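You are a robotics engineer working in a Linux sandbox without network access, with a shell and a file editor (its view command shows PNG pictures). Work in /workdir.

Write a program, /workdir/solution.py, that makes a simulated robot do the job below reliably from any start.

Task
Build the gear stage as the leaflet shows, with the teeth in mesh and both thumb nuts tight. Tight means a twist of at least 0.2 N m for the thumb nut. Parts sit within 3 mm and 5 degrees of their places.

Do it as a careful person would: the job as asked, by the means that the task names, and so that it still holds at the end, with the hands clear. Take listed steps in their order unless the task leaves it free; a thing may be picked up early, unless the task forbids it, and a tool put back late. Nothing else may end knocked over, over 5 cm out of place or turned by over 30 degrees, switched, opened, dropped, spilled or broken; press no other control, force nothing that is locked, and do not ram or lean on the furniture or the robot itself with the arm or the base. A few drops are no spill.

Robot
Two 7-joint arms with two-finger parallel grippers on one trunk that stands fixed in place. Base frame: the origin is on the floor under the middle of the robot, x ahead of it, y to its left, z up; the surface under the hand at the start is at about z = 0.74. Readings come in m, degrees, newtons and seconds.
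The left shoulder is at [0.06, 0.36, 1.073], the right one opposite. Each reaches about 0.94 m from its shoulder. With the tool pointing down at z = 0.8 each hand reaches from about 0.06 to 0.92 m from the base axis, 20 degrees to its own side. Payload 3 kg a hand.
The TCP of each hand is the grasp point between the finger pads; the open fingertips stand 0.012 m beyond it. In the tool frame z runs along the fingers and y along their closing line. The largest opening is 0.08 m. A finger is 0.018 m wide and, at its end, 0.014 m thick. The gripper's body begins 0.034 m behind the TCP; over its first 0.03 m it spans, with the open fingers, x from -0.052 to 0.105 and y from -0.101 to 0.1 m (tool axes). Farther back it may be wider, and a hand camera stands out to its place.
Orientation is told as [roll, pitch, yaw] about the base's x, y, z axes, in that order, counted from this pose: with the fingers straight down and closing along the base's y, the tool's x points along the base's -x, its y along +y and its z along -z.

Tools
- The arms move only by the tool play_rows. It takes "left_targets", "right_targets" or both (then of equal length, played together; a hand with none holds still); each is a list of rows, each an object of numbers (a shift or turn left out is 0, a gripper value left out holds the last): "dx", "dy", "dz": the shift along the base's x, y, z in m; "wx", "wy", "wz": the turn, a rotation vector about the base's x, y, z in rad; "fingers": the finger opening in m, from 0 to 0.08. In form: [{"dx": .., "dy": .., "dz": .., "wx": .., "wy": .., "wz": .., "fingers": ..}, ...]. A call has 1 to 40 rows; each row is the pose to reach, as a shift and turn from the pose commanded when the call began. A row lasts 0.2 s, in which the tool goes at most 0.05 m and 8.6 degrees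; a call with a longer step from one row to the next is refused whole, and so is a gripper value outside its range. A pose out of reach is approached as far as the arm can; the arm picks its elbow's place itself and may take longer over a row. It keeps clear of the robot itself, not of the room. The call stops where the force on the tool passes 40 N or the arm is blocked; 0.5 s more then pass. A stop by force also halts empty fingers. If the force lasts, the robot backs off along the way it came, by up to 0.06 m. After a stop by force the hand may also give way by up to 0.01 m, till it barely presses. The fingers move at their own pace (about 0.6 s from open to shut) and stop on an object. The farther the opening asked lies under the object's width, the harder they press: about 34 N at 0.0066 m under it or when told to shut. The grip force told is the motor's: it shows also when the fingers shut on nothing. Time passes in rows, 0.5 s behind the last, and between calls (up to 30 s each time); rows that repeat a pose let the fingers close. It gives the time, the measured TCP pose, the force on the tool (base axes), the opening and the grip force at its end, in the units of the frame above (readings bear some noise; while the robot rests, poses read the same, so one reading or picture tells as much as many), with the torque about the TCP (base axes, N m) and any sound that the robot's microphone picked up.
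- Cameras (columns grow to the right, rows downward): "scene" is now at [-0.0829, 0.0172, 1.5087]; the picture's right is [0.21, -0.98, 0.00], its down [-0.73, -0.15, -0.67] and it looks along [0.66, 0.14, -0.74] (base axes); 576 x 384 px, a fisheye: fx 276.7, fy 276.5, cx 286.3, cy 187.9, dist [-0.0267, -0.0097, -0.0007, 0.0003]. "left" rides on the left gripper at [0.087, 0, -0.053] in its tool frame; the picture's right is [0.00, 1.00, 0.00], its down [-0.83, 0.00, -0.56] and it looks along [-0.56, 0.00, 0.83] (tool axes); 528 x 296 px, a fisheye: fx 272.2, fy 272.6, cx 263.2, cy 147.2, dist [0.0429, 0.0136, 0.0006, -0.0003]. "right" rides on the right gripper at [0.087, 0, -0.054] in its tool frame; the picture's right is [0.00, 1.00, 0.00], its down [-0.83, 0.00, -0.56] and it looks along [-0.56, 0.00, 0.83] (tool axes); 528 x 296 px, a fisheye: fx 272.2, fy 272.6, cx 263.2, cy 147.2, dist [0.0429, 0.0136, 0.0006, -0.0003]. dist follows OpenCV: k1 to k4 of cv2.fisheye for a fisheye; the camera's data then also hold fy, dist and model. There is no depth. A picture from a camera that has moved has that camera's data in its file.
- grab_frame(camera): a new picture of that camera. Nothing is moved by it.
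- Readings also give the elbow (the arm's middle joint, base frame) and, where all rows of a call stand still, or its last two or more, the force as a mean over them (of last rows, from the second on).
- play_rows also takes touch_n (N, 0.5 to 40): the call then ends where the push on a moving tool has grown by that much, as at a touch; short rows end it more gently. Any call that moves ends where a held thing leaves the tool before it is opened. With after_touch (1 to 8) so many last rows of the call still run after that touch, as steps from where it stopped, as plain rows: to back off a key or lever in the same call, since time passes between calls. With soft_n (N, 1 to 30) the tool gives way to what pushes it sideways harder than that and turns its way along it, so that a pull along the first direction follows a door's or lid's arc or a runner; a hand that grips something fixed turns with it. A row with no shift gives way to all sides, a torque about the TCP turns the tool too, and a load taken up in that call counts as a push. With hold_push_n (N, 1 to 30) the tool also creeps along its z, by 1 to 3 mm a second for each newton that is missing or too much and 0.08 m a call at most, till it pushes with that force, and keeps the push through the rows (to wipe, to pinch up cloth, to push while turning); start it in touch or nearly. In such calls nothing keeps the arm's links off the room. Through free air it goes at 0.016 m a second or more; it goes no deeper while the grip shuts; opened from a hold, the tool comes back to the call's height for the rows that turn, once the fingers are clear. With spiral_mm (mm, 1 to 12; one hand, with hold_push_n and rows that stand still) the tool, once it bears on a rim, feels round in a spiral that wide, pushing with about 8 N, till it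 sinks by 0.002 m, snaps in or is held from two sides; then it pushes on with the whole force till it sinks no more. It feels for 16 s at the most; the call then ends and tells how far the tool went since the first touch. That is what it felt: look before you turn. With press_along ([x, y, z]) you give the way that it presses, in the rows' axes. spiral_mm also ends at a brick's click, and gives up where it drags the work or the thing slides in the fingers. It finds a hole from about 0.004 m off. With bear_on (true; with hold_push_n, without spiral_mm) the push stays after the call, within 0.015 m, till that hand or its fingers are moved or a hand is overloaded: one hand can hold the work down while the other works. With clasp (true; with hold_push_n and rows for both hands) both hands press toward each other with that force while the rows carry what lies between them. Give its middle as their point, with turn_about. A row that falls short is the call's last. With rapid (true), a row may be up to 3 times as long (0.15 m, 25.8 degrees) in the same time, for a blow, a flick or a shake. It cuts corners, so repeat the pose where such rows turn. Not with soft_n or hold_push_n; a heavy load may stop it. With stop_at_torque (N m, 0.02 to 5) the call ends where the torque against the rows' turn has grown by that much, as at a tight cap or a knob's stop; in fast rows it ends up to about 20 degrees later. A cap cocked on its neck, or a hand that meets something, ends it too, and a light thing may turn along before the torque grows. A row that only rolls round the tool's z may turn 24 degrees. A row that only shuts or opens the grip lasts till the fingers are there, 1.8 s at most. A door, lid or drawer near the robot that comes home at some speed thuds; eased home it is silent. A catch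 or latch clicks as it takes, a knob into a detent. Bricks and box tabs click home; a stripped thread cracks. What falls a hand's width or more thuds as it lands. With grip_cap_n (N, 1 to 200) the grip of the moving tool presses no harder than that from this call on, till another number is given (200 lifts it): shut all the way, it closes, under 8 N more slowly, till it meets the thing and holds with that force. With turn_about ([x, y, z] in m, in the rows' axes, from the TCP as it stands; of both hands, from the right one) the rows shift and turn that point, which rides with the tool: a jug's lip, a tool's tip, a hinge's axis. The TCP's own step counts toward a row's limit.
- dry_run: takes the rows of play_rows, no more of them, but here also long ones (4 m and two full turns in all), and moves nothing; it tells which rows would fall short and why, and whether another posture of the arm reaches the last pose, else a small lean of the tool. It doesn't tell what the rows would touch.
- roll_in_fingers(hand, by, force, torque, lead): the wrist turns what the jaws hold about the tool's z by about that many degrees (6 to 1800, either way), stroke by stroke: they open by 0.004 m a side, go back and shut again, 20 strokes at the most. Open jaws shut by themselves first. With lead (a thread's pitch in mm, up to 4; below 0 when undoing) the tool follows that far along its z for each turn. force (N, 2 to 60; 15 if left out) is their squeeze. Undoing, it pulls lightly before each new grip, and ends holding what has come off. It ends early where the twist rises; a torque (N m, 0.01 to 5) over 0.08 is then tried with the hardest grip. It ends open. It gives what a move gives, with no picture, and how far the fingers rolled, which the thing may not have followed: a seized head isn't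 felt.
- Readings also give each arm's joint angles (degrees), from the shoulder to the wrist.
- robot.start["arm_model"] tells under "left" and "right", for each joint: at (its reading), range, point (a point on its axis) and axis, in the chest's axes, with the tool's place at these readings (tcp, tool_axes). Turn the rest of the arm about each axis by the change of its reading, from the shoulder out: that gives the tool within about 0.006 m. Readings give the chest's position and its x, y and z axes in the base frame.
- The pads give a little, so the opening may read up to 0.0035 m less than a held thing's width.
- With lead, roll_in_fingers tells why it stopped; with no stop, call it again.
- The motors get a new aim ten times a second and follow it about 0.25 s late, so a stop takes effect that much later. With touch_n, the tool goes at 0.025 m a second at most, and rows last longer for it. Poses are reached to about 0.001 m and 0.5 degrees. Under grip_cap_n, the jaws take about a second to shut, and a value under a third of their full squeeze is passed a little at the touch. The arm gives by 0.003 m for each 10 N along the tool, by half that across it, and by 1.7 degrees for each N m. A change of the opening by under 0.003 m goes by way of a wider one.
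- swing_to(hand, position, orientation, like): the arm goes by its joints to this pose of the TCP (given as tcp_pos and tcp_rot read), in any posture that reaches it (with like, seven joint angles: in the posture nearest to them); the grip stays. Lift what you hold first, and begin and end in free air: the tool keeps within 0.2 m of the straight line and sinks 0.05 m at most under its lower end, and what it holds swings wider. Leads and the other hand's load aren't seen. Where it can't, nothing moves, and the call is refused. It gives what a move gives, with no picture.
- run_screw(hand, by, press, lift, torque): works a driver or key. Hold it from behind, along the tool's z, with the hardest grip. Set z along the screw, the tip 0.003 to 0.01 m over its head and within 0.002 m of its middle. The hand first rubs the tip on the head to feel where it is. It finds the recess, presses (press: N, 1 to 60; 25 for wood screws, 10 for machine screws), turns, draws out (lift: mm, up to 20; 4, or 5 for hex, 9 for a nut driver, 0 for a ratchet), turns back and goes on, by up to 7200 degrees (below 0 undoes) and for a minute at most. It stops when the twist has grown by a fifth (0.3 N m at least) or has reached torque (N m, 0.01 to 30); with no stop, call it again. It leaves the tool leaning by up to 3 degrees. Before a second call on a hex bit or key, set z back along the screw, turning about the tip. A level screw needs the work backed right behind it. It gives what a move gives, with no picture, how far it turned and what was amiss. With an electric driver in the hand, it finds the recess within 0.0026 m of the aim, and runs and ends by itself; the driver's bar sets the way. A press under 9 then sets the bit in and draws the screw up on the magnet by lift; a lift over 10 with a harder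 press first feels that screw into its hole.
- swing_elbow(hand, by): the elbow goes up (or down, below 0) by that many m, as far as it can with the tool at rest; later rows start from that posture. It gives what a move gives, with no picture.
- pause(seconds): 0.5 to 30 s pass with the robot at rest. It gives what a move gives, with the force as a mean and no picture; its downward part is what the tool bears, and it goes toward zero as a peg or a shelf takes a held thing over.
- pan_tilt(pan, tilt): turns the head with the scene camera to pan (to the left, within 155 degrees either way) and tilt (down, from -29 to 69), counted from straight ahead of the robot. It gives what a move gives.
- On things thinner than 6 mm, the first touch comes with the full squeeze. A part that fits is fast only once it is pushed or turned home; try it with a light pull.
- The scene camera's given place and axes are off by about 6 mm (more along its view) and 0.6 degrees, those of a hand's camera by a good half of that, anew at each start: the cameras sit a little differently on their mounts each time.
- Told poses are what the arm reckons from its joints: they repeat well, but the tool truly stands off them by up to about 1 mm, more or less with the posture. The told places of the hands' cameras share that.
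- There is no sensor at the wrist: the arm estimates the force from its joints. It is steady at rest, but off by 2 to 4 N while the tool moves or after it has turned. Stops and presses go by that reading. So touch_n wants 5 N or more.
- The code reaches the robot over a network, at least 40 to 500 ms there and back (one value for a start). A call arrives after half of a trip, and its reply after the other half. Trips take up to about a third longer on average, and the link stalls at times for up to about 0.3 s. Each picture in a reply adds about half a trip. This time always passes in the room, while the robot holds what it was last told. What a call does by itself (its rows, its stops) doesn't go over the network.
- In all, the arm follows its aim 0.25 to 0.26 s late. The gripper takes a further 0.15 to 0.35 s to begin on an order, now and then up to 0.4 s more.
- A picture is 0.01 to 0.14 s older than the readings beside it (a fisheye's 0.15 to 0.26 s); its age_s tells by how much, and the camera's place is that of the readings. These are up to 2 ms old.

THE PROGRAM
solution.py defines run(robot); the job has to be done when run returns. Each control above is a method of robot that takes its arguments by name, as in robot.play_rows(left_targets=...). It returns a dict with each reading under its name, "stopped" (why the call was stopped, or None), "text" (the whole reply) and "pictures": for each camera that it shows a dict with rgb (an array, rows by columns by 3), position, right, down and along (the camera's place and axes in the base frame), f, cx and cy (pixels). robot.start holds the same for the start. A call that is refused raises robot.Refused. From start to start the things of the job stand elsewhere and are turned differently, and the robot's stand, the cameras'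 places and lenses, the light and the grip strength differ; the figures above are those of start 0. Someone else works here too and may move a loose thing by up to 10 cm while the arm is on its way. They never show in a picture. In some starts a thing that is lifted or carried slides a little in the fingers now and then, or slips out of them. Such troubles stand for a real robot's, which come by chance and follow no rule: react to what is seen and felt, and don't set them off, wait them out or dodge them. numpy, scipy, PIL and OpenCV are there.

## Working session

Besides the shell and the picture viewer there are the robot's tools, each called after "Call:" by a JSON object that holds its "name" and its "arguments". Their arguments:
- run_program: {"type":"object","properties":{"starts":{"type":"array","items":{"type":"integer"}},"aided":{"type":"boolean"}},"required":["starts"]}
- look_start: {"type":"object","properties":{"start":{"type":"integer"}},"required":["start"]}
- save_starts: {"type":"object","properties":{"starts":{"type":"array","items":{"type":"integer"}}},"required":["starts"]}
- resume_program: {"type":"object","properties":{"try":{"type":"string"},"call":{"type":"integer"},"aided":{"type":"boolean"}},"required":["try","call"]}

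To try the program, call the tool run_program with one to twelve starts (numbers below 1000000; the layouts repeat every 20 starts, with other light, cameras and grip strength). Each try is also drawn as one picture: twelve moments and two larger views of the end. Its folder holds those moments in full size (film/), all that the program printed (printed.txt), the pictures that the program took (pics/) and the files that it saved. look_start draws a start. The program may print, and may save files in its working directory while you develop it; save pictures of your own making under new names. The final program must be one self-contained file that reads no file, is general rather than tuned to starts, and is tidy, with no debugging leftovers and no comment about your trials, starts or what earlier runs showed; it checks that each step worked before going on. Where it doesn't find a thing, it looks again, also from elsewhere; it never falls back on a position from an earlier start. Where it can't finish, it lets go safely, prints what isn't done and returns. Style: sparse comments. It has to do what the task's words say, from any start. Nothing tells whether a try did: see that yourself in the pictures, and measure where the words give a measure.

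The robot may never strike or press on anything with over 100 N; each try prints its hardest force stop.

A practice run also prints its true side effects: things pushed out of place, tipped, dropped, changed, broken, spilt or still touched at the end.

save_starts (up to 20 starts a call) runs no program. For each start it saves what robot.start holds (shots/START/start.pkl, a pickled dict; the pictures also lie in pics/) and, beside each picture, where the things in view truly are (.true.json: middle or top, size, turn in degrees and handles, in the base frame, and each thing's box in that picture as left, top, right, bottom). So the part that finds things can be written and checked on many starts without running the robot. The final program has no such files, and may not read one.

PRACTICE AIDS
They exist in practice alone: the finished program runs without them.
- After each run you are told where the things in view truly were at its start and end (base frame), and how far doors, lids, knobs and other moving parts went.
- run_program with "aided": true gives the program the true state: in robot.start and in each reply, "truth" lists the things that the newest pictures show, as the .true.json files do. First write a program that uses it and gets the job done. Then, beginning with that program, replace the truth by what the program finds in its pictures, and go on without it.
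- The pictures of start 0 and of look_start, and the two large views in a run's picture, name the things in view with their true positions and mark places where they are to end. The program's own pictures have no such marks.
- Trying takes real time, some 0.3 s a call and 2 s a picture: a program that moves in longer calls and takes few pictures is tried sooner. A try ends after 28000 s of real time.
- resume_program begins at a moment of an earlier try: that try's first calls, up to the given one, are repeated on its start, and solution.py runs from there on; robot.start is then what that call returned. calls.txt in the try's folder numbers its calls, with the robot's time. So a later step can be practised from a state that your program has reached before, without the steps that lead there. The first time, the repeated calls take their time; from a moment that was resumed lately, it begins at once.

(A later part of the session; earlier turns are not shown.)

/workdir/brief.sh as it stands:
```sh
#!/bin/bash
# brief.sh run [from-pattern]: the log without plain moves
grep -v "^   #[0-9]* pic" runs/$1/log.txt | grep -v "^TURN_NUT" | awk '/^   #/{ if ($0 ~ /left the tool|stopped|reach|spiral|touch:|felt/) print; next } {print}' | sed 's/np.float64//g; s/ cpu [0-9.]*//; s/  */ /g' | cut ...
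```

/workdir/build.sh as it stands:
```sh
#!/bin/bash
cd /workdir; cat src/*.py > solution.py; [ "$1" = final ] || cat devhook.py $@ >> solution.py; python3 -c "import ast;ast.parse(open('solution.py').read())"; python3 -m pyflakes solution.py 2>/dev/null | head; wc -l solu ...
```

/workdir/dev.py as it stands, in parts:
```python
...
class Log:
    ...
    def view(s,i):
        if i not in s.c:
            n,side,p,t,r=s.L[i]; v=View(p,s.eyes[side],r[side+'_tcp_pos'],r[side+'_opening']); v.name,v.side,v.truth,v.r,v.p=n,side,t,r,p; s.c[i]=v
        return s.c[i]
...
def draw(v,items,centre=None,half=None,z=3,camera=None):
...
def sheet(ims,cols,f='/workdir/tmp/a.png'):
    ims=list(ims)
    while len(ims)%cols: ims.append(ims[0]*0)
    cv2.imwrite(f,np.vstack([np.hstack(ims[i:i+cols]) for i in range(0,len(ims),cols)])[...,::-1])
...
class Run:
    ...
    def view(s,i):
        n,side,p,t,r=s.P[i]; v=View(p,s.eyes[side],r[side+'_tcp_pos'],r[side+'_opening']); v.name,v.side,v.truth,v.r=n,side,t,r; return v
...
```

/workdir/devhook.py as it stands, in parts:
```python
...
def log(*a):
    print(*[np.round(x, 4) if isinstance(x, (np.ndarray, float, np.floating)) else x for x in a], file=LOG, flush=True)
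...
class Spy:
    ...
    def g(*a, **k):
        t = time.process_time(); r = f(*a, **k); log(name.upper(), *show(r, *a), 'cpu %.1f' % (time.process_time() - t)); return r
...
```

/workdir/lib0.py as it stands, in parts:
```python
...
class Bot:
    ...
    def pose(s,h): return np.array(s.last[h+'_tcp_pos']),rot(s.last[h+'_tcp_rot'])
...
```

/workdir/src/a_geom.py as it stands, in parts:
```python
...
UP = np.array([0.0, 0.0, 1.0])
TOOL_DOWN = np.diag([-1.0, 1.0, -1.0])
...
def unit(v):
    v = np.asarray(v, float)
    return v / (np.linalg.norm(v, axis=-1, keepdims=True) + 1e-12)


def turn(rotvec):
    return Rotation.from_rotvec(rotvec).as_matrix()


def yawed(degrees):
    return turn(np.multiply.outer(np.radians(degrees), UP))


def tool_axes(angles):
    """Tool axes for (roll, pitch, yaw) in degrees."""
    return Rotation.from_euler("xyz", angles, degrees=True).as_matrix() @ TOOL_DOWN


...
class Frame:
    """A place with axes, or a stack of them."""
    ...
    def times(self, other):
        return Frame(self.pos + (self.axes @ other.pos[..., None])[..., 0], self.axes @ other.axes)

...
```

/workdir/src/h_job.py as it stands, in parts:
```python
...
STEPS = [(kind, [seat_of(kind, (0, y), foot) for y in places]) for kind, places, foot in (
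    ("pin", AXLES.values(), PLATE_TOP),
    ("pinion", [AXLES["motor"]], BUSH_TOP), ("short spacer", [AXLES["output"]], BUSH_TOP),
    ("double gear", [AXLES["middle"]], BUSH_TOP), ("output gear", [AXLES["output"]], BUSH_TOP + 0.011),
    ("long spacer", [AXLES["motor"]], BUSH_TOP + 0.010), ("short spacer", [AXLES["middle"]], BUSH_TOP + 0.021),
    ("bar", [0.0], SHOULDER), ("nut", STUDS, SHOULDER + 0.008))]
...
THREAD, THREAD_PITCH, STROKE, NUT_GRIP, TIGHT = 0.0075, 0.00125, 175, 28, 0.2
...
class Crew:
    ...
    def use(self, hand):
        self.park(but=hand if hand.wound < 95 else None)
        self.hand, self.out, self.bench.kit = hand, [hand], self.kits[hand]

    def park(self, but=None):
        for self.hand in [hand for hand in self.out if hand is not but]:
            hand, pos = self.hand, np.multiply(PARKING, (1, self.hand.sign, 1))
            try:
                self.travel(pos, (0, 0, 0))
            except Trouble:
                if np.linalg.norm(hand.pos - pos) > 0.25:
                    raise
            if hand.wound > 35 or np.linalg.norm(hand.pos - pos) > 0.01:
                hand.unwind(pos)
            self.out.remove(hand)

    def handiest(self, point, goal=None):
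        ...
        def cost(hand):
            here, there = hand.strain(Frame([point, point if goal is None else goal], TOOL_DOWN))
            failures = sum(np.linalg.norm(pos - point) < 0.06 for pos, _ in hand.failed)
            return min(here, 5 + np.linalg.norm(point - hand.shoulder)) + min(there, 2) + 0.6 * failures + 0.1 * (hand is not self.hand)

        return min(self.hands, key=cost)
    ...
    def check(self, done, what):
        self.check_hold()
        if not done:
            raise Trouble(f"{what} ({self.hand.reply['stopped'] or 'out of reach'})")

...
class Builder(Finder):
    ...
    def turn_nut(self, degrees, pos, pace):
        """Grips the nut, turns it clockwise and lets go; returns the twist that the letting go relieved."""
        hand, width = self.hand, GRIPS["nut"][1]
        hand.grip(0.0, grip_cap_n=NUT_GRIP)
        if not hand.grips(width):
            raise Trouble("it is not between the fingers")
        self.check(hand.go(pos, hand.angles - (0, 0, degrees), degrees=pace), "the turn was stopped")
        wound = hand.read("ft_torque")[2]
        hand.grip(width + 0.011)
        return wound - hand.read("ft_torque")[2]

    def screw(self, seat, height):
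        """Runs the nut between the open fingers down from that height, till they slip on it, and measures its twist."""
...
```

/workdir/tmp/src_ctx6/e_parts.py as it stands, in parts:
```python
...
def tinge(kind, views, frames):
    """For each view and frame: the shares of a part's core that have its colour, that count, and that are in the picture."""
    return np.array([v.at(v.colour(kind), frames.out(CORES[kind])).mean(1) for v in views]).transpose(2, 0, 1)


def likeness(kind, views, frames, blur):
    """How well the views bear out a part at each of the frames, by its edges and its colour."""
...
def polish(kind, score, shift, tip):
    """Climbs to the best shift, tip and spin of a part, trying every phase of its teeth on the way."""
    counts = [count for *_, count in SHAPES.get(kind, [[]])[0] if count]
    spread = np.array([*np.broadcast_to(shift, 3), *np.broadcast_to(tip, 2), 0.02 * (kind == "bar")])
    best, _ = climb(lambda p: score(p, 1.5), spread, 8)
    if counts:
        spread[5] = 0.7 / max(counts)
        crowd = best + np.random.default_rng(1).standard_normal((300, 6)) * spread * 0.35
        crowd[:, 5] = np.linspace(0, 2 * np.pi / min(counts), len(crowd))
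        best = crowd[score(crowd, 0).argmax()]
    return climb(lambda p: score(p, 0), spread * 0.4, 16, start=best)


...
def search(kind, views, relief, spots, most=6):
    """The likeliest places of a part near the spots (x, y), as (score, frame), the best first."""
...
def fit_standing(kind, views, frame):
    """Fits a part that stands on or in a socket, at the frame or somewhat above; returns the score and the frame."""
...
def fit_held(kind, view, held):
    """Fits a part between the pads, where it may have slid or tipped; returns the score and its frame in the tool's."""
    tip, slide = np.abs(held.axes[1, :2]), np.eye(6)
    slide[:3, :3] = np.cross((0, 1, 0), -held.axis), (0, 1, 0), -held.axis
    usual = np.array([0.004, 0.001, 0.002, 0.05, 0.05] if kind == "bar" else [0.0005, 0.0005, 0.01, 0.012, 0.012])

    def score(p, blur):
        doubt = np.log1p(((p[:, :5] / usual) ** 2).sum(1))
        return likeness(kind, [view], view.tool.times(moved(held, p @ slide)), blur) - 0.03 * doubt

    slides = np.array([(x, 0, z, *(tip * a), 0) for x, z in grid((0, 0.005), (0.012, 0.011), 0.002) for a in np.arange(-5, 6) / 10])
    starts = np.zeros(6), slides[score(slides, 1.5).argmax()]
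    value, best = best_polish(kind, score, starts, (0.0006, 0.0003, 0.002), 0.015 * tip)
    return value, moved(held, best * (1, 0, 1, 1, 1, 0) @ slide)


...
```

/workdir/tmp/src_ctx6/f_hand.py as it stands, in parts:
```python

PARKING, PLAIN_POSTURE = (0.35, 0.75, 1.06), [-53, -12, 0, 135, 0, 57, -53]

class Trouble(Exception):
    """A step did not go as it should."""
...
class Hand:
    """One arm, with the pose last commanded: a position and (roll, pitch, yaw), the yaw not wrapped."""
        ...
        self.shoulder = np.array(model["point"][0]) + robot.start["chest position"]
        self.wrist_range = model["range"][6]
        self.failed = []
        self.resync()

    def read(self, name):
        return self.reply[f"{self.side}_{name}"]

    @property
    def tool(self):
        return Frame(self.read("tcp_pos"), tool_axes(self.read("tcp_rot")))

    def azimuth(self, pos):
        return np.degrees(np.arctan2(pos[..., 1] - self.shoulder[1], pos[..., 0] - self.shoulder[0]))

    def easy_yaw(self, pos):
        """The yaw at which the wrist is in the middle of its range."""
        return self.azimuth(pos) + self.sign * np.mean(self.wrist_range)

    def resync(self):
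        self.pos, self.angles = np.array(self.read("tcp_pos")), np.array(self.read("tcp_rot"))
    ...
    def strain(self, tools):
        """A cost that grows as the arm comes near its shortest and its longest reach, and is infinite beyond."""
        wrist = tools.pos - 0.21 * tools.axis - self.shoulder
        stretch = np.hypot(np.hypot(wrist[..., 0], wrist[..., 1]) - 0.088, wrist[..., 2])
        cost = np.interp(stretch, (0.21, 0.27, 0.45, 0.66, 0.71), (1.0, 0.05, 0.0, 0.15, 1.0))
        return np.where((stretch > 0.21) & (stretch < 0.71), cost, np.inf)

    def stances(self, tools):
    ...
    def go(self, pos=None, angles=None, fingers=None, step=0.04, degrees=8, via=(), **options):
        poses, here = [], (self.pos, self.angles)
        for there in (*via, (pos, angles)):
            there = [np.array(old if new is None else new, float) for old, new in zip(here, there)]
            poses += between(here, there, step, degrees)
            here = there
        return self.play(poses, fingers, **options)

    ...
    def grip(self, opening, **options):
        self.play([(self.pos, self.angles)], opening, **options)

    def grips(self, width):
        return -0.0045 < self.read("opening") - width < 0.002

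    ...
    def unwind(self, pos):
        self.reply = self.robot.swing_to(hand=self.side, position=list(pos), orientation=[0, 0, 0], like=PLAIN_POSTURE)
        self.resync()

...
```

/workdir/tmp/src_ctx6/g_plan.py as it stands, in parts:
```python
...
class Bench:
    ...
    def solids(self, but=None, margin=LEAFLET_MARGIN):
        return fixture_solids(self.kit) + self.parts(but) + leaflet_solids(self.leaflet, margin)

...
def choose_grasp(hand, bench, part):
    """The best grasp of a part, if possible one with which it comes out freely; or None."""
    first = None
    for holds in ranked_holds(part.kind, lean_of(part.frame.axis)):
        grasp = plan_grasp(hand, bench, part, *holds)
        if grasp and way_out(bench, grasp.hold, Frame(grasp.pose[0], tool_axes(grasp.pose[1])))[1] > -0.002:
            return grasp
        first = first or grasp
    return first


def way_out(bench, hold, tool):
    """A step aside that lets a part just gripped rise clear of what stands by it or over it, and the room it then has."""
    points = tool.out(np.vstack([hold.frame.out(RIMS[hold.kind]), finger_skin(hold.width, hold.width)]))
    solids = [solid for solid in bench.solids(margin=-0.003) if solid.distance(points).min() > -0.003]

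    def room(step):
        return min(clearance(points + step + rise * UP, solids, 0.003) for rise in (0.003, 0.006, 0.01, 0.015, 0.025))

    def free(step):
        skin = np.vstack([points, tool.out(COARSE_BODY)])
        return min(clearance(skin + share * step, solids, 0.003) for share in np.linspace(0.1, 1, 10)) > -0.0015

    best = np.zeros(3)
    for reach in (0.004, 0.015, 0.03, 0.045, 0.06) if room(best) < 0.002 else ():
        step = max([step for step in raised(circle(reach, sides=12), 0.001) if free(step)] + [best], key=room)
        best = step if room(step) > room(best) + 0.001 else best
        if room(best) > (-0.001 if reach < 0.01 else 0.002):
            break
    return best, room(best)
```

```bash
cd /workdir && ./brief.sh 021_start76 150 | awk '/ATTEMPT pinion/{c++} c>=1' | head -32; echo; ./brief.sh 021_start62 150 | grep -v "^ #\|^KIT\|^FIT_\|^SCAN" | awk '/ATTEMPT/{c++} c>=1' | head -100
```

```text
ATTEMPT pinion t 217.4
SCAN pinion 
 pinion 0.46 [0.4314 0.039 0.754 ] lean 0 err [ 0.4 -0. -0. ] tilt 0
FIT_STANDING pinion 1 0.2957 [0.6493 0.728 0.7386] err [1. 0.7 0.7] tilt 0
CHOOSE_GRASP left pinion 0.1297 True [0. 0. 0.0085] 0.046 [0.4314 0.039 0.7625] [ 0. 0. -15.]
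FIT_HELD pinion 0.4701 [ 0.0531 0. -0.632 ] tip 0.0 err [-0.9 0.2 0.2] tilt 0
KIT 0.596 0.4645 [-0.4855 -0.7073 0. ] -0.6174
 #101 t263 l {'touch_n': 8} [0.5046, 0.1627, 0.7902] [0.1, -0.1, -59.8] 0.0306 [-0.4, -0.6, 0.9] q3 35.0 stopped in row 19 (left hand): the force on t
FIT_STANDING pinion 1 0.071 [ 0.7512 -0.2282 3.1678] err [ 1.1 -0.5 3.2] tilt 0
FIT_STANDING pinion 2 0.0781 [ 0.5475 -0.1099 3.4114] err [ 0.9 -0.4 3.4] tilt 0
FIT_STANDING pinion 3 0.075 [ 0.3444 -0.0641 3.68 ] err [ 0.7 -0.4 3.7] tilt 0
TROUBLE pinion it is not seen in its place
REFIT_KIT [0.5057 0.1198 0.74 ] 0.0354
ATTEMPT pinion t 293.5
FIT_STANDING pinion 2 0.026 [-0.7309 0.1448 4.2353] err [-0.1 -0. 4.2] tilt 0
SCAN pinion 
 pinion 0.14 [0.5049 0.162 0.782 ] lean 0 err [-0.1 -0. 0. ] tilt 0
FIT_STANDING pinion 2 0.0768 [-0.3178 -0.5643 2.8606] err [ 0.3 -0.7 2.9] tilt 0
SCAN pinion 
 pinion 0.25 [0.5052 0.1619 0.782 ] lean 0 err [ 0.2 -0.1 0. ] tilt 0
FIT_STANDING pinion 2 0.3504 [-0.2419 0.0672 -1.1105] err [ 0.4 -0.1 -1.1] tilt 0
SCAN pinion 
 pinion 0.40 [0.5054 0.1619 0.7809] lean 0 err [ 0.4 -0.1 -1.1] tilt 0
FIT_STANDING pinion 1 0.336 [-0.1523 0.1559 0.182 ] err [ 0.3 0.1 -0.9] tilt 0
FIT_STANDING pinion 1 0.335 [-0.1794 0.075 0.2202] err [ 0.2 -0. -0.9] tilt 0
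DONE pinion
ATTEMPT short spacer t 311.1
SCAN short spacer 
 short spacer 0.61 [ 0.6488 -0.2373 0.7455] lean 0 err [-0.2 -0.3 0.5] tilt 0
FIT_STANDING short spacer 1 0.5966 [ 0.1152 0.0338 -1.0911] err [-0.1 -0.2 -0.6] tilt 0
CHOOSE_GRASP right short spacer 0.0535 True [0. 0. 0.008] 0.032 [ 0.6488 -0.2373 0.7535] [-0. -0. 90.]
FIT_HELD short spacer 0.2232 [-0.0539 0. 1.4987] tip 0.1 err [-0.1 0.4 -1.2] tilt 0

ATTEMPT pin t 67.6
 pin 0.57 [0.69 0.1901 0.7775] lean 0 err [ 0. 0.1 -0.5] tilt 0
CHOOSE_GRASP left pin 0.0848 True [0. 0. 0.016] 0.024 [0.69 0.1901 0.7935] [ 0. 0. -90.]
DONE pin
ATTEMPT pin t 138.9
 pin 0.49 [0.6901 0.2399 0.7766] lean 0 err [ 0.1 -0.1 -1.4] tilt 0
CHOOSE_GRASP left pin 0.077 True [0. 0. 0.016] 0.024 [0.6901 0.2399 0.7926] [ 0. 0. -0.]
DONE pin
ATTEMPT pin t 172.1
 pin 0.51 [0.6898 0.2897 0.7785] lean 0 err [-0.2 -0.3 0.5] tilt 0
CHOOSE_GRASP left pin 0.0714 True [0. 0. 0.016] 0.024 [0.6898 0.2897 0.7945] [ 0. 0. 45.]
TROUBLE pin the pin is not in the fingers
 pin 0.18 [0.7435 0.296 0.7542] lean 90 err [ 53.5 6. -23.8] tilt 0 
 pin 0.14 [0.781 0.2401 0.7452] lean 90 err [ 91. -49.9 -32.8] tilt 0
ATTEMPT pin t 199.4
 pin 0.12 [0.7439 0.2943 0.7542] lean 90 err [ 53.9 4.3 -23.8] tilt 0
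 pin 0.10 [0.7495 0.3014 0.7491] lean 80 err [ 59.5 11.4 -28.9] tilt 0
 pin 0.17 [0.7391 0.3099 0.7542] lean 90 err [ 49.1 19.9 -23.8] tilt 0
 pin 0.18 [0.7882 0.2445 0.7452] lean 90 err [ 98.2 -45.5 -32.8] tilt 0
 pin 0.12 [0.7836 0.2366 0.7452] lean 90 err [228.6 174.6 -46.8] tilt 0
 pin 0.14 [0.7782 0.256 0.769 ] lean 0 err [ 88.2 -34. -9. ] tilt 0
 pin 0.45 [0.689 0.2899 0.7785] lean 0 err [-1. -0.1 0.5] tilt 0 
 pin 0.30 [ 0.462 -0.2656 0.7527] lean 90 err [ -93. -285.6 -39.3] tilt 0 
 pin 0.15 [0.4991 0.3391 0.7515] lean 83 err [-190.9 49.1 -26.5] tilt 0
 pin 0.52 [0.6896 0.2905 0.7784] lean 0 err [-0.4 0.5 0.4] tilt 0
CHOOSE_GRASP left pin 0.0712 True [0. 0. 0.016] 0.024 [0.6896 0.2905 0.7944] [ 0. 0. -90.]
DONE pin
ATTEMPT pinion t 342.2
 pinion 0.18 [ 0.7476 -0.0569 0.7527] lean 34 err [-0.4 -0.9 -0.3] tilt 34
 pinion 0.39 [ 0.7479 -0.0568 0.7526] lean 34 err [-0.1 -0.8 -0.4] tilt 34
CHOOSE_GRASP right pinion 0.9643 False [-0.006 0. 0.008] 0.046 [ 0.7523 -0.0568 0.7616] [ 0. 10.961 180.1866]
AGAIN pinion
ATTEMPT pinion t 385.9
 pinion 0.48 [ 0.5433 -0.1399 0.754 ] lean 0 err [-0.7 0.1 -0. ] tilt 0
CHOOSE_GRASP right pinion 0.7642 False [-0.006 0. 0.008] 0.046 [ 0.5418 -0.1457 0.762 ] [-0. -0. 75.]
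AGAIN pinion
ATTEMPT pinion t 416.8
 pinion 0.55 [ 0.5642 -0.1603 0.754 ] lean 0 err [-0.8 -0.3 -0. ] tilt 0
CHOOSE_GRASP right pinion 0.026 True [0. 0. 0.0085] 0.046 [ 0.5642 -0.1603 0.7625] [ 0. 0. -30.]
DONE pinion
ATTEMPT short spacer t 450.8
 short spacer 0.52 [ 0.4684 -0.0051 0.7545] lean 0 err [ 0.4 -0.1 0.5] tilt 0
CHOOSE_GRASP right short spacer 0.0402 True [0. 0. 0.008] 0.032 [ 0.4684 -0.0051 0.7625] [-0. -0. 30.]
DONE short spacer
ATTEMPT double gear t 480.7
 double gear 0.52 [0.6123 0.2862 0.7595] lean 0 err [0.3 0.2 0.5] tilt 0
CHOOSE_GRASP left double gear 0.0199 True [0. 0. 0.013] 0.046 [0.6123 0.2862 0.7725] [ 0. -0. -90.]
DONE double gear
ATTEMPT output gear t 572.5
 output gear 0.40 [ 0.4815 -0.211 0.7595] lean 0 err [-0.5 -0. 0.5] tilt 0
CHOOSE_GRASP right output gear 0.0221 True [0. 0. 0.013] 0.037 [ 0.4815 -0.211 0.7725] [ 0. -0. 90.]
TROUBLE output gear the output gear is not in the fingers
 output gear 0.30 [ 0.481 -0.2115 0.7595] lean 0 err [-0. -0.5 0.5] tilt 0 
 output gear 0.04 [ 0.4799 -0.2237 0.7787] lean 61 err [ -1.1 -12.7 19.7] tilt 0
ATTEMPT output gear t 608.8
 output gear 0.46 [ 0.4808 -0.2107 0.7595] lean 0 err [-0.2 0.3 0.5] tilt 0
CHOOSE_GRASP right output gear 0.0223 True [0. 0. 0.013] 0.037 [ 0.4808 -0.2107 0.7725] [-0. -0. 45.]
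DONE output gear
ATTEMPT long spacer t 658.9
 long spacer 0.65 [0.735 0.3358 0.76 ] lean 0 err [-0. -0.2 -0. ] tilt 0
CHOOSE_GRASP left long spacer 0.1038 True [0. 0. 0.0065] 0.032 [0.735 0.3358 0.7665] [ 0. -0. -90.]
DONE long spacer
ATTEMPT short spacer t 701.6
 short spacer 0.55 [ 0.6194 -0.291 0.7545] lean 0 err [-0.6 -0. 0.5] tilt 0
CHOOSE_GRASP right short spacer 0.0258 True [0. 0. 0.008] 0.032 [ 0.6194 -0.291 0.7625] [-0. -0. 90.]
DONE short spacer
ATTEMPT bar t 739.3
 bar 0.68 [0.6838 0.0197 0.765 ] lean 0 err [-1.2 -0.3 -0. ] tilt 0
CHOOSE_GRASP right bar 0.232 True [0. 0. 0.006] 0.042 [0.6838 0.0197 0.771 ] [-0. 0. 89.8806]
DONE bar
ATTEMPT nut t 771.0
 nut 0.29 [ 0.455 -0.0924 0.7504] lean 49 err [-1. 0.6 -1.6] tilt 50
CHOOSE_GRASP right nut 0.5564 False [0. 0. 0.0085] 0.0396 [ 0.4486 -0.0933 0.7559] [ 0. 49.4046 187.6702]
AGAIN nut
ATTEMPT nut t 800.0
 nut 0.47 [ 0.5057 -0.1397 0.757 ] lean 0 err [-1.3 0.3 -0. ] tilt 0
CHOOSE_GRASP right nut 0.0081 True [0. 0. 0.0075] 0.0396 [ 0.5057 -0.1397 0.7645] [ 0. -0. 105.]
DONE nut
ATTEMPT nut t 960.0
 nut 0.43 [ 0.7401 -0.1796 0.757 ] lean 0 err [-0.9 -0.6 -0. ] tilt 0
CHOOSE_GRASP right nut 0.4795 False [-0.006 0. 0.0065] 0.0396 [ 0.7386 -0.1854 0.7635] [ 0. -0. 75.]
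AGAIN nut
ATTEMPT nut t 990.8
 nut 0.47 [ 0.5435 -0.1605 0.757 ] lean 0 err [-0.5 -0.5 -0. ] tilt 0
CHOOSE_GRASP right nut 0.3879 False [-0.006 0. 0.0065] 0.0396 [ 0.5478 -0.1648 0.7635] [ 0. -0. 135.]
AGAIN nut
ATTEMPT nut t 1020.0
 nut 0.48 [ 0.5437 -0.1605 0.757 ] lean 0 err [-0.3 0.5 -0. ] tilt 0
CHOOSE_GRASP right nut 0.001 True [0. 0. 0.0075] 0.0396 [ 0.5437 -0.1605 0.7645] [ 0. 0. 45.]
DONE nut
```

```bash
cd /workdir && cat > probe2.py <<'E'

def _run(robot):
    import re
    L, R = Hand(robot, 'left'), Hand(robot, 'right')
    R.go((0.42, -0.36, 1.06), (0, 0, 0)); print(R.read('joint angles'))
    R.go((0.35, -0.75, 1.06), (0, 0, 0)); print('natural', R.read('joint angles'), R.read('elbow'))
    L.go((0.45, -0.1, 0.95), (0, 0, -90))
    def dry(poses):
        start, rows = tool_axes(L.angles), []
        for pos, angles in poses:
            spin = Rotation.from_matrix(tool_axes(angles) @ start.T).as_rotvec()
            rows.append(dict(zip(("dx", "dy", "dz", "wx", "wy", "wz"), map(float, (*(pos - L.pos), *spin)))))
        return robot.dry_run(left_targets=rows)['text']
    S = np.array((0.06, -0.36, 0))
    for like in (None, [0, -25, -50, 135, -20, 60, -40]):
        if like:
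            R.reply = robot.swing_to(hand='right', position=[0.35, -0.75, 1.06], orientation=[0, 0, 0], like=like); print('swung', R.read('joint angles'), R.read('elbow'))
        for az in (-5, 25):
            for z, pitch in ((0.78, 0), (0.87, 0), (0.87, -22), (0.87, 15)):
                out = []
                for yaw in (-15, -60, -120, -180):
                    rs = np.arange(0.32, 0.1, -0.01)
                    poses = [(np.array((0.4, -0.2, z)), (0, 0, yaw))] + [(S + (r * np.cos(np.radians(az)), r * np.sin(np.radians(az)), z), (0, pitch, yaw)) for r in rs]
                    t = dry(poses)
                    m = re.findall(r'row (\d+)[^;]*?: ([^;]*);', t)
                    other = [int(a) for a, b in m if 'other arm' in b]; rest = [(int(a), b[:18]) for a, b in m if 'other arm' not in b]
                    out.append('%s%s' % ('%.2f' % rs[max(other[0] - 2, 0)] if other else '-', '(%.2f..%.2f %s)' % (rs[max(rest[0][0] - 2, 0)], rs[max(rest[-1][0] - 2, 0)], rest[0][1]) if rest else ''))
                print(az, z, pitch, *out)
    print(t[-700:])
E
./build.sh probe2.py
```

```text
1802 solution.py
```

Call:
{"name": "run_program", "arguments": {"starts": [1], "aided": true}}

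```text
start 1: the program ran to its end; ended at 7 s after 4 calls; force stops 0; side effects: none; picture: runs/022_start1/film.png
truly, at the start (base frame, m): axle pin middle [0.54, 0.09, 0.778], turned -90.0 degrees; axle pin middle [0.54, 0.14, 0.778], turned -90.0 degrees; axle pin middle [0.54, 0.19, 0.778], turned -90.0 degrees; brass pinion middle [0.581, -0.124, 0.754], turned 164.0 degrees; double gear middle [0.528, 0.335, 0.75], turned 57.0 degrees; output gear middle [0.311, -0.374, 0.759], turned 25.0 degrees; short spacer middle [0.645, -0.318, 0.745], turned -13.0 degrees; short spacer middle [0.543, 0.055, 0.754], turned 39.0 degrees; long spacer middle [0.446, 0.083, 0.76], turned -54.0 degrees; bridge bar middle [0.535, -0.08, 0.765], turned -90.0 degrees; thumb nut middle [0.54, -0.221, 0.757], turned -172.0 degrees; thumb nut middle [0.281, -0.128, 0.748], turned -47.0 degrees; gear plate middle [0.405, -0.08, 0.79], turned -90.0 degrees; gear kit board middle [0.455, -0.08, 0.754], turned -90.0 degrees; gear stage leaflet middle [0.739, -0.045, 0.873], turned -87.0 degrees
truly, at the end (base frame, m): axle pin middle [0.54, 0.09, 0.778], turned -90.0 degrees; axle pin middle [0.54, 0.14, 0.778], turned -90.0 degrees; axle pin middle [0.54, 0.19, 0.778], turned -90.0 degrees; brass pinion middle [0.581, -0.124, 0.754], turned 164.0 degrees; double gear middle [0.528, 0.335, 0.75], turned 57.0 degrees; output gear middle [0.311, -0.374, 0.759], turned 25.0 degrees; short spacer middle [0.645, -0.318, 0.745], turned -13.0 degrees; short spacer middle [0.543, 0.055, 0.754], turned 39.0 degrees; long spacer middle [0.446, 0.083, 0.76], turned -54.0 degrees; bridge bar middle [0.535, -0.08, 0.765], turned -90.0 degrees; thumb nut middle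 [0.54, -0.221, 0.757], turned -172.0 degrees; thumb nut middle [0.281, -0.128, 0.748], turned -47.0 degrees; gear plate middle [0.405, -0.08, 0.79], turned -90.0 degrees; gear kit board middle [0.455, -0.08, 0.754], turned -90.0 degrees; gear stage leaflet middle [0.739, -0.045, 0.873], turned -87.0 degrees
[1.2, -33.1, -1.1, 152.4, -0.7, 60.6, 0.5]
natural [-14.7, -12.4, -37.1, 131.4, -8.7, 58.7, -46.7] [0.0439, -0.407, 1.3959]
.py", line 1770, in run
    try: _run(r)
         ~~~~^^^
  File "solution.py", line 1797, in _run
    t = dry(poses)
  File "solution.py", line 1786, in dry
    return robot.dry_run(left_targets=rows)['text']
           ~~~~~~~~~~~~~^^^^^^^^^^^^^^^^^^^
  File "solution.py", line 1735, in call
    log('   #%d t%.0f' % (s.n, s.t), side[0], opts or '', *[out[side + '_' + a] for a in ('tcp_pos', 'tcp_rot', 'opening', 'ft_force')], 'q3', out[side + '_joint angles'][2], ' | '.join(extra)[:400])
                                                            ~~~^^^^^^^^^^^^^^^^
KeyError: 'left_tcp_pos'

t 7 calls 4 pics 0 cpu 0 mem 85
```

```bash
cd /workdir && sed -i 's/robot.dry_run(/robot.r.dry_run(/' probe2.py && ./build.sh probe2.py
```

```text
1802 solution.py
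```

Call:
{"name": "run_program", "arguments": {"starts": [1], "aided": true}}

```text
start 1: the program ran to its end; ended at 16 s after 68 calls; force stops 0; side effects: none; picture: runs/023_start1/film.png
truly, at the start (base frame, m): axle pin middle [0.54, 0.09, 0.778], turned -90.0 degrees; axle pin middle [0.54, 0.14, 0.778], turned -90.0 degrees; axle pin middle [0.54, 0.19, 0.778], turned -90.0 degrees; brass pinion middle [0.581, -0.124, 0.754], turned 164.0 degrees; double gear middle [0.528, 0.335, 0.75], turned 57.0 degrees; output gear middle [0.311, -0.374, 0.759], turned 25.0 degrees; short spacer middle [0.645, -0.318, 0.745], turned -13.0 degrees; short spacer middle [0.543, 0.055, 0.754], turned 39.0 degrees; long spacer middle [0.446, 0.083, 0.76], turned -54.0 degrees; bridge bar middle [0.535, -0.08, 0.765], turned -90.0 degrees; thumb nut middle [0.54, -0.221, 0.757], turned -172.0 degrees; thumb nut middle [0.281, -0.128, 0.748], turned -47.0 degrees; gear plate middle [0.405, -0.08, 0.79], turned -90.0 degrees; gear kit board middle [0.455, -0.08, 0.754], turned -90.0 degrees; gear stage leaflet middle [0.739, -0.045, 0.873], turned -87.0 degrees
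truly, at the end (base frame, m): axle pin middle [0.54, 0.09, 0.778], turned -90.0 degrees; axle pin middle [0.54, 0.14, 0.778], turned -90.0 degrees; axle pin middle [0.54, 0.19, 0.778], turned -90.0 degrees; brass pinion middle [0.581, -0.124, 0.754], turned 164.0 degrees; double gear middle [0.528, 0.335, 0.75], turned 57.0 degrees; output gear middle [0.311, -0.374, 0.759], turned 25.0 degrees; short spacer middle [0.645, -0.318, 0.745], turned -13.0 degrees; short spacer middle [0.543, 0.055, 0.754], turned 39.0 degrees; long spacer middle [0.446, 0.083, 0.76], turned -54.0 degrees; bridge bar middle [0.535, -0.08, 0.765], turned -90.0 degrees; thumb nut middle [0.54, -0.221, 0.757], turned -172.0 degrees; thumb nut middle [0.281, -0.128, 0.748], turned -47.0 degrees; gear plate middle [0.405, -0.08, 0.79], turned -90.0 degrees; gear kit board middle [0.455, -0.08, 0.754], turned -90.0 degrees; gear stage leaflet middle [0.739, -0.045, 0.873], turned -87.0 degrees
[1.2, -33.1, -1.1, 152.4, -0.7, 60.6, 0.5]
natural [-14.7, -12.4, -37.1, 131.4, -8.7, 58.7, -46.7] [0.0439, -0.407, 1.3959]
-5 0.78 0 -(0.32..0.32 the arm is stretch) -(0.32..0.32 the arm is stretch) -(0.32..0.32 the arm is stretch) -(0.32..0.32 the arm is stretch)
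-5 0.87 0 -(0.32..0.32 the arm is stretch) -(0.32..0.32 the arm is stretch) -(0.32..0.32 the arm is stretch) -(0.32..0.32 the arm is stretch)
-5 0.87 -22 0.24 0.17 0.14 -(0.32..0.32 the arm is stretch)
-5 0.87 15 -(0.32..0.32 the arm is stretch) -(0.32..0.32 the arm is stretch) -(0.32..0.32 the arm is stretch) 0.25
25 0.78 0 0.16 -(0.20..0.20 the arm would meet) -(0.15..0.15 the arm would meet) -(0.15..0.15 the arm would meet)
25 0.87 0 0.14 0.16 0.14 0.14
25 0.87 -22 0.23 0.16 0.13 -
25 0.87 15 0.12 0.17 0.21 0.21
swung [5.8, -17.9, -56.0, 130.9, -17.0, 60.4, -40.4] [0.014, -0.433, 1.388]
-5 0.78 0 -(0.32..0.32 the arm is stretch) -(0.32..0.32 the arm is stretch) -(0.32..0.32 the arm is stretch) -(0.32..0.32 the arm is stretch)
-5 0.87 0 -(0.32..0.32 the arm is stretch) -(0.32..0.32 the arm is stretch) -(0.32..0.32 the arm is stretch) -(0.32..0.32 the arm is stretch)
-5 0.87 -22 0.21 0.17 0.14 -(0.32..0.32 the arm is stretch)
-5 0.87 15 -(0.32..0.32 the arm is stretch) -(0.32..0.32 the arm is stretch) -(0.32..0.32 the arm is stretch) 0.21
25 0.78 0 -(0.16..0.16 the arm would meet) -(0.20..0.20 the arm would meet) -(0.15..0.15 the arm would meet) -(0.15..0.15 the arm would meet)
25 0.87 0 0.12 0.16 0.12 0.12
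25 0.87 -22 0.20 0.16 0.12 -
25 0.87 15 -(0.12..0.12 the arm would meet) 0.16 0.18 0.18
left hand would fall short: row 16, 17, 18, 19, 20, 21, 22, 23 (row 16: the arm would meet the other arm; short by 0.004 m and 0.0 degrees; no clear posture reaches the last pose from here; it does with the tool turned by [-21.0, 21.0, -6.0] degrees about the base axes)
t 13 calls 4 pics 0 cpu 1 mem 86
```

```bash
cd /workdir && grep -n "pic \|FIT_STANDING pinion\|TROUBLE" runs/021_start76/log.txt | sed -n '/pic 3[0-9]/,$p' | head -24 | cut -c1-110; python3 - <<'E'
from dev import *
R=Run('021_start76'); import re
L=open('runs/021_start76/log.txt').read().split('\n')
i=[k for k,l in enumerate(L) if l.startswith('FIT_STANDING pinion 1 0.071')][0]
k=int(re.search(r'pic (\d+)',L[i-1]).group(1))
kit=R.kits['left']; f=kit.times(STEPS[1][1][0]); ims=[]
for j in (k,k+1,k+2):
    v=R.view(j); s,g=fit_standing('pinion',[v],f)
    sp=Frame(np.tile(f.pos,(26,1)),yawed(np.arange(26.)))
    print(j,s,(g.pos-f.pos)*1e3,likeness('pinion',[v],sp,0).max(),tinge('pinion',[v],f[None]).ravel())
    ims+=[draw(v,[],f.pos,50,3)]
sheet(ims,3)
E
```

```text
139:   #90 pic 30 left
141:   #92 pic 31 left
144:FIT_STANDING pinion 1 0.2957 [0.6493 0.728  0.7386] err [1.  0.7 0.7] tilt 0 cpu 0.0
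152:   #99 pic 32 left
159:   #104 pic 33 left
160:FIT_STANDING pinion 1 0.071 [ 0.7512 -0.2282  3.1678] err [ 1.1 -0.5  3.2] tilt 0 cpu 0.1
162:   #106 pic 34 left
163:FIT_STANDING pinion 2 0.0781 [ 0.5475 -0.1099  3.4114] err [ 0.9 -0.4  3.4] tilt 0 cpu 0.1
166:   #109 pic 35 left
167:FIT_STANDING pinion 3 0.075 [ 0.3444 -0.0641  3.68  ] err [ 0.7 -0.4  3.7] tilt 0 cpu 0.1
168:TROUBLE pinion it is not seen in its place
170:   #111 pic 36 left
172:   #113 pic 37 left
174:   #115 pic 38 left
178:   #117 pic 39 left
180:   #119 pic 40 left
181:FIT_STANDING pinion 2 0.026 [-0.7309  0.1448  4.2353] err [-0.1 -0.   4.2] tilt 0 cpu 0.1
185:   #121 pic 41 left
186:FIT_STANDING pinion 2 0.0768 [-0.3178 -0.5643  2.8606] err [ 0.3 -0.7  2.9] tilt 0 cpu 0.1
190:   #123 pic 42 left
191:FIT_STANDING pinion 2 0.3504 [-0.2419  0.0672 -1.1105] err [ 0.4 -0.1 -1.1] tilt 0 cpu 0.1
194:FIT_STANDING pinion 1 0.336 [-0.1523  0.1559  0.182 ] err [ 0.3  0.1 -0.9] tilt 0 cpu 0.0
195:   #124 pic 43 left
196:FIT_STANDING pinion 1 0.335 [-0.1794  0.075   0.2202] err [ 0.2 -0.  -0.9] tilt 0 cpu 0.1
33 0.070904405328708 [ 0.72 -0.2   3.23] 0.12660452169944802 [0.8 1.  1. ]
34 0.22388274446277703 [-0.29 -0.45 -0.34] 0.10571976922760501 [0.83 1.   1.  ]
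35 0.15529756326762925 [0.36 0.81 2.64] 0.3060035798318051 [0.89 1.   1.  ]
```

View /workdir/tmp/a.png

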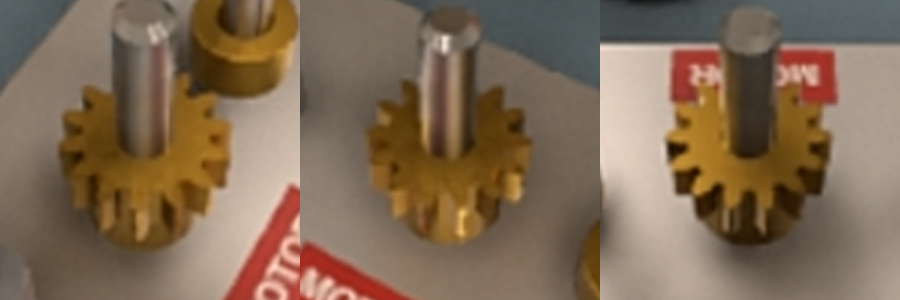

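```bash
cd /workdir && python3 - <<'E'
def sub(p,a,b,n=1):
    s=open(p).read(); assert s.count(a)>=1,(p,a); open(p,'w').write(s.replace(a,b) if n==0 else s.replace(a,b,n))
e='src/e_parts.py'
sub(e,"""        crowd = best + np.random.default_rng(1).standard_normal((300, 6)) * spread * 0.35
""","""        crowd = np.tile([best, 0 * best], (300, 1)) + np.random.default_rng(1).standard_normal((600, 6)) * spread * 0.5
""")
sub(e,"usual = np.array([0.004, 0.001, 0.002, 0.05, 0.05] if kind","usual = np.array([0.0003, 0.0005, 0.002, 0.03, 0.03] if kind")
f='src/f_hand.py'
sub(f,"PARKING, PLAIN_POSTURE = (0.35, 0.75, 1.06), [-53, -12, 0, 135, 0, 57, -53]","PARKING, PARKED_JOINTS = (0.35, 0.75, 1.06), [-15, -12, -37, 131, -9, 59, -47]")
sub(f,"like=PLAIN_POSTURE","like=PARKED_JOINTS")
sub(f,'''        """A cost that grows as the arm comes near its shortest and its longest reach, and is infinite beyond."""
        wrist = tools.pos - 0.21 * tools.axis - self.shoulder
        stretch = np.hypot(np.hypot(wrist[..., 0], wrist[..., 1]) - 0.088, wrist[..., 2])
        cost = np.interp(stretch, (0.21, 0.27, 0.45, 0.66, 0.71), (1.0, 0.05, 0.0, 0.15, 1.0))
        return np.where((stretch > 0.21) & (stretch < 0.71), cost, np.inf)
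''','''        """A cost that grows near the arm's shortest and longest reach and near the other shoulder, and is infinite beyond."""
        wrist = tools.pos - 0.21 * tools.axis
        own, other = (np.linalg.norm(wrist[..., :2] - self.shoulder[:2] * (1, side), axis=-1) for side in (1, -1))
        height = wrist[..., 2] - self.shoulder[2]
        near, far = np.hypot(own - 0.088, height.clip(0)), np.hypot(own - 0.088, height)
        cost = np.interp(near, (0.205, 0.26, 0.45), (1.0, 0.05, 0.0)) + np.interp(far, (0.45, 0.66, 0.71), (0.0, 0.15, 1.0))
        return np.where((near > 0.205) & (far < 0.71) & (other > 0.18), cost + np.interp(other, (0.18, 0.22), (0.6, 0.0)), np.inf)
''')
sub(f,'''    @property
    def wound(self):
        """How far the upper arm has turned away from its plain posture."""
        return abs(self.read("joint angles")[2])
''','''    @property
    def swivel(self):
        """The turn of the upper arm, which drifts as the hand moves about."""
        return self.read("joint angles")[2]
''')
g='src/g_plan.py'
sub(g,"way_out(bench, grasp.hold, Frame(grasp.pose[0], tool_axes(grasp.pose[1])))[1]","way_out(bench, grasp.hold, Frame(grasp.pose[0], tool_axes(grasp.pose[1])), part)[1]")
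sub(g,"def way_out(bench, hold, tool):","def way_out(bench, hold, tool, part=None):")
sub(g,"bench.solids(margin=-0.003) if solid","bench.solids(part, -0.003) if solid")
h='src/h_job.py'
sub(h,"hand if hand.wound < 95 else None","hand if abs(hand.swivel) < 95 else None")
sub(h,"if hand.wound > 35 or","if abs(hand.swivel - PARKED_JOINTS[2]) > 25 or")
sub(h,'''            here, there = hand.strain(Frame([point, point if goal is None else goal], TOOL_DOWN))
            failures = sum(np.linalg.norm(pos - point) < 0.06 for pos, _ in hand.failed)
            return min(here, 5 + np.linalg.norm(point - hand.shoulder)) + min(there, 2) + 0.6 * failures + 0.1 * (hand is not self.hand)
''','''            leans = turn(np.outer((0, 0.45, -0.45), unit(np.cross(UP, point - hand.shoulder)))) @ TOOL_DOWN
            here = min(*hand.strain(Frame([point] * 3, leans)) + (0, 1, 1), 3 + np.linalg.norm(point - hand.shoulder))
            there = 0 if goal is None else min(hand.strain(Frame(goal, TOOL_DOWN)), 2)
            failures = sum(np.linalg.norm((pos - point)[:2]) < 0.1 for pos, _ in hand.failed)
            return here + there + 0.4 * failures + 0.1 * (hand is not self.hand)
''')
sub(h,'''        hand.grip(0.0, grip_cap_n=NUT_GRIP)
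        if not hand.grips(width):
            raise Trouble("it is not between the fingers")
        self.check(hand.go(pos, hand.angles - (0, 0, degrees), degrees=pace), "the turn was stopped")
        wound = hand.read("ft_torque")[2]
        hand.grip(width + 0.011)
        return wound - hand.read("ft_torque")[2]
''','''        hand.grip(0.0, grip_cap_n=NUT_GRIP)
        gripped = hand.grips(width)
        turned = gripped and hand.go(pos, hand.angles - (0, 0, degrees), degrees=pace)
        wound = hand.read("ft_torque")[2]
        hand.grip(width + 0.011)
        if not gripped:
            raise Trouble("it is not between the fingers")
        return (wound - hand.read("ft_torque")[2]) * turned
''')
E
cat > evalseated.py <<'E'
from dev import *
import re
for d in sorted(glob.glob('runs/01[56]_*/log.pkl')+glob.glob('runs/021_*/log.pkl')):
    name=d.split('/')[1]; R=Run(name); L=open('runs/%s/log.txt'%name).read().split('\n'); out=[]
    for i,l in enumerate(L):
        m=re.match(r'FIT_STANDING (pinion|double gear|output gear) 1 (\S+)',l)
        if m and ' pic ' in L[i-1]:
            v=R.view(int(re.search(r'pic (\d+)',L[i-1]).group(1))); kind=m.group(1)
            f=R.kits[v.side].times([s for k,s in STEPS if k==kind][0][0]); s,g=fit_standing(kind,[v],f)
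            out.append('%s %.2f->%.2f %s'%(kind[:3],float(m.group(2)),s,np.round((g.pos-f.pos)*1e3,1)))
    print(name,*out)
E
python3 evalseated.py
```

```text
015_start26
015_start5 pin 0.26->0.26 [ 0.5 -0.1 -1.2] dou 0.44->0.44 [0.3 0.9 0.9] out 0.40->0.40 [-0.1 -0.3  0.2]
016_start26 pin 0.35->0.35 [ 0.3  0.4 -1.6] dou 0.37->0.37 [-0.1  1.   0. ] out 0.34->0.34 [-0.1 -0.3 -0.7]
016_start40 pin 0.38->0.38 [ 0.2 -0.6 -0.6] dou 0.45->0.45 [ 0.5 -0.6  0.4] out 0.30->0.30 [-0.8  0.5 -1.5]
016_start41 pin 0.26->0.26 [-0.1  0.7 -0.2] dou 0.37->0.37 [0.2 0.7 0.2]
016_start42
016_start51 pin 0.08->0.27 [-0.2  0.5 -2.5] pin 0.22->0.22 [-0.  -0.1 -0.8] dou 0.43->0.43 [-0.5  0.8  0.3] out 0.36->0.36 [ 0.9 -0.9 -0.2]
016_start55 pin 0.33->0.33 [-0.1  1.  -2. ] dou 0.32->0.32 [-0.2  0.4 -0.8] out 0.23->0.23 [-1.3 -0.1 -0.7]
021_start61 pin 0.34->0.33 [ 0.3  1.1 -0.8] dou 0.34->0.34 [-0.2  0.2  0.1]
021_start62 pin 0.25->0.25 [ 0.1  0.3 -0.9] dou 0.40->0.40 [-0.9  0.7  0.5] out 0.37->0.37 [-0.2  0.3 -0. ]
021_start64 pin 0.39->0.39 [ 0.4  0.5 -0.3] dou 0.33->0.33 [0.1 0.  0.1] out 0.37->0.37 [ 0.3 -0.7 -0.4]
021_start68 pin 0.31->0.32 [0.8 0.9 0.7] dou 0.31->0.32 [0.4 0.2 0.3] out 0.48->0.45 [ 0.1 -1.8  0.1]
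021_start69 pin 0.25->0.25 [-0.6  0.1 -1.2] dou 0.30->0.30 [-1.   0.6  0.1] out 0.32->0.32 [ 0.   0.1 -0.8]
021_start74 pin 0.35->0.35 [-0.2  0.2 -0.3] dou 0.34->0.34 [ 0.9  1.1 -0.4] out 0.43->0.43 [ 0.4 -0.7  0. ]
021_start76 pin 0.07->0.21 [ 0.   0.2 -0.6] pin 0.34->0.33 [-0.2  0.2 -1. ] dou 0.42->0.42 [0.1 1.5 0. ] out 0.50->0.50 [0.9 0.7 0.1]
```

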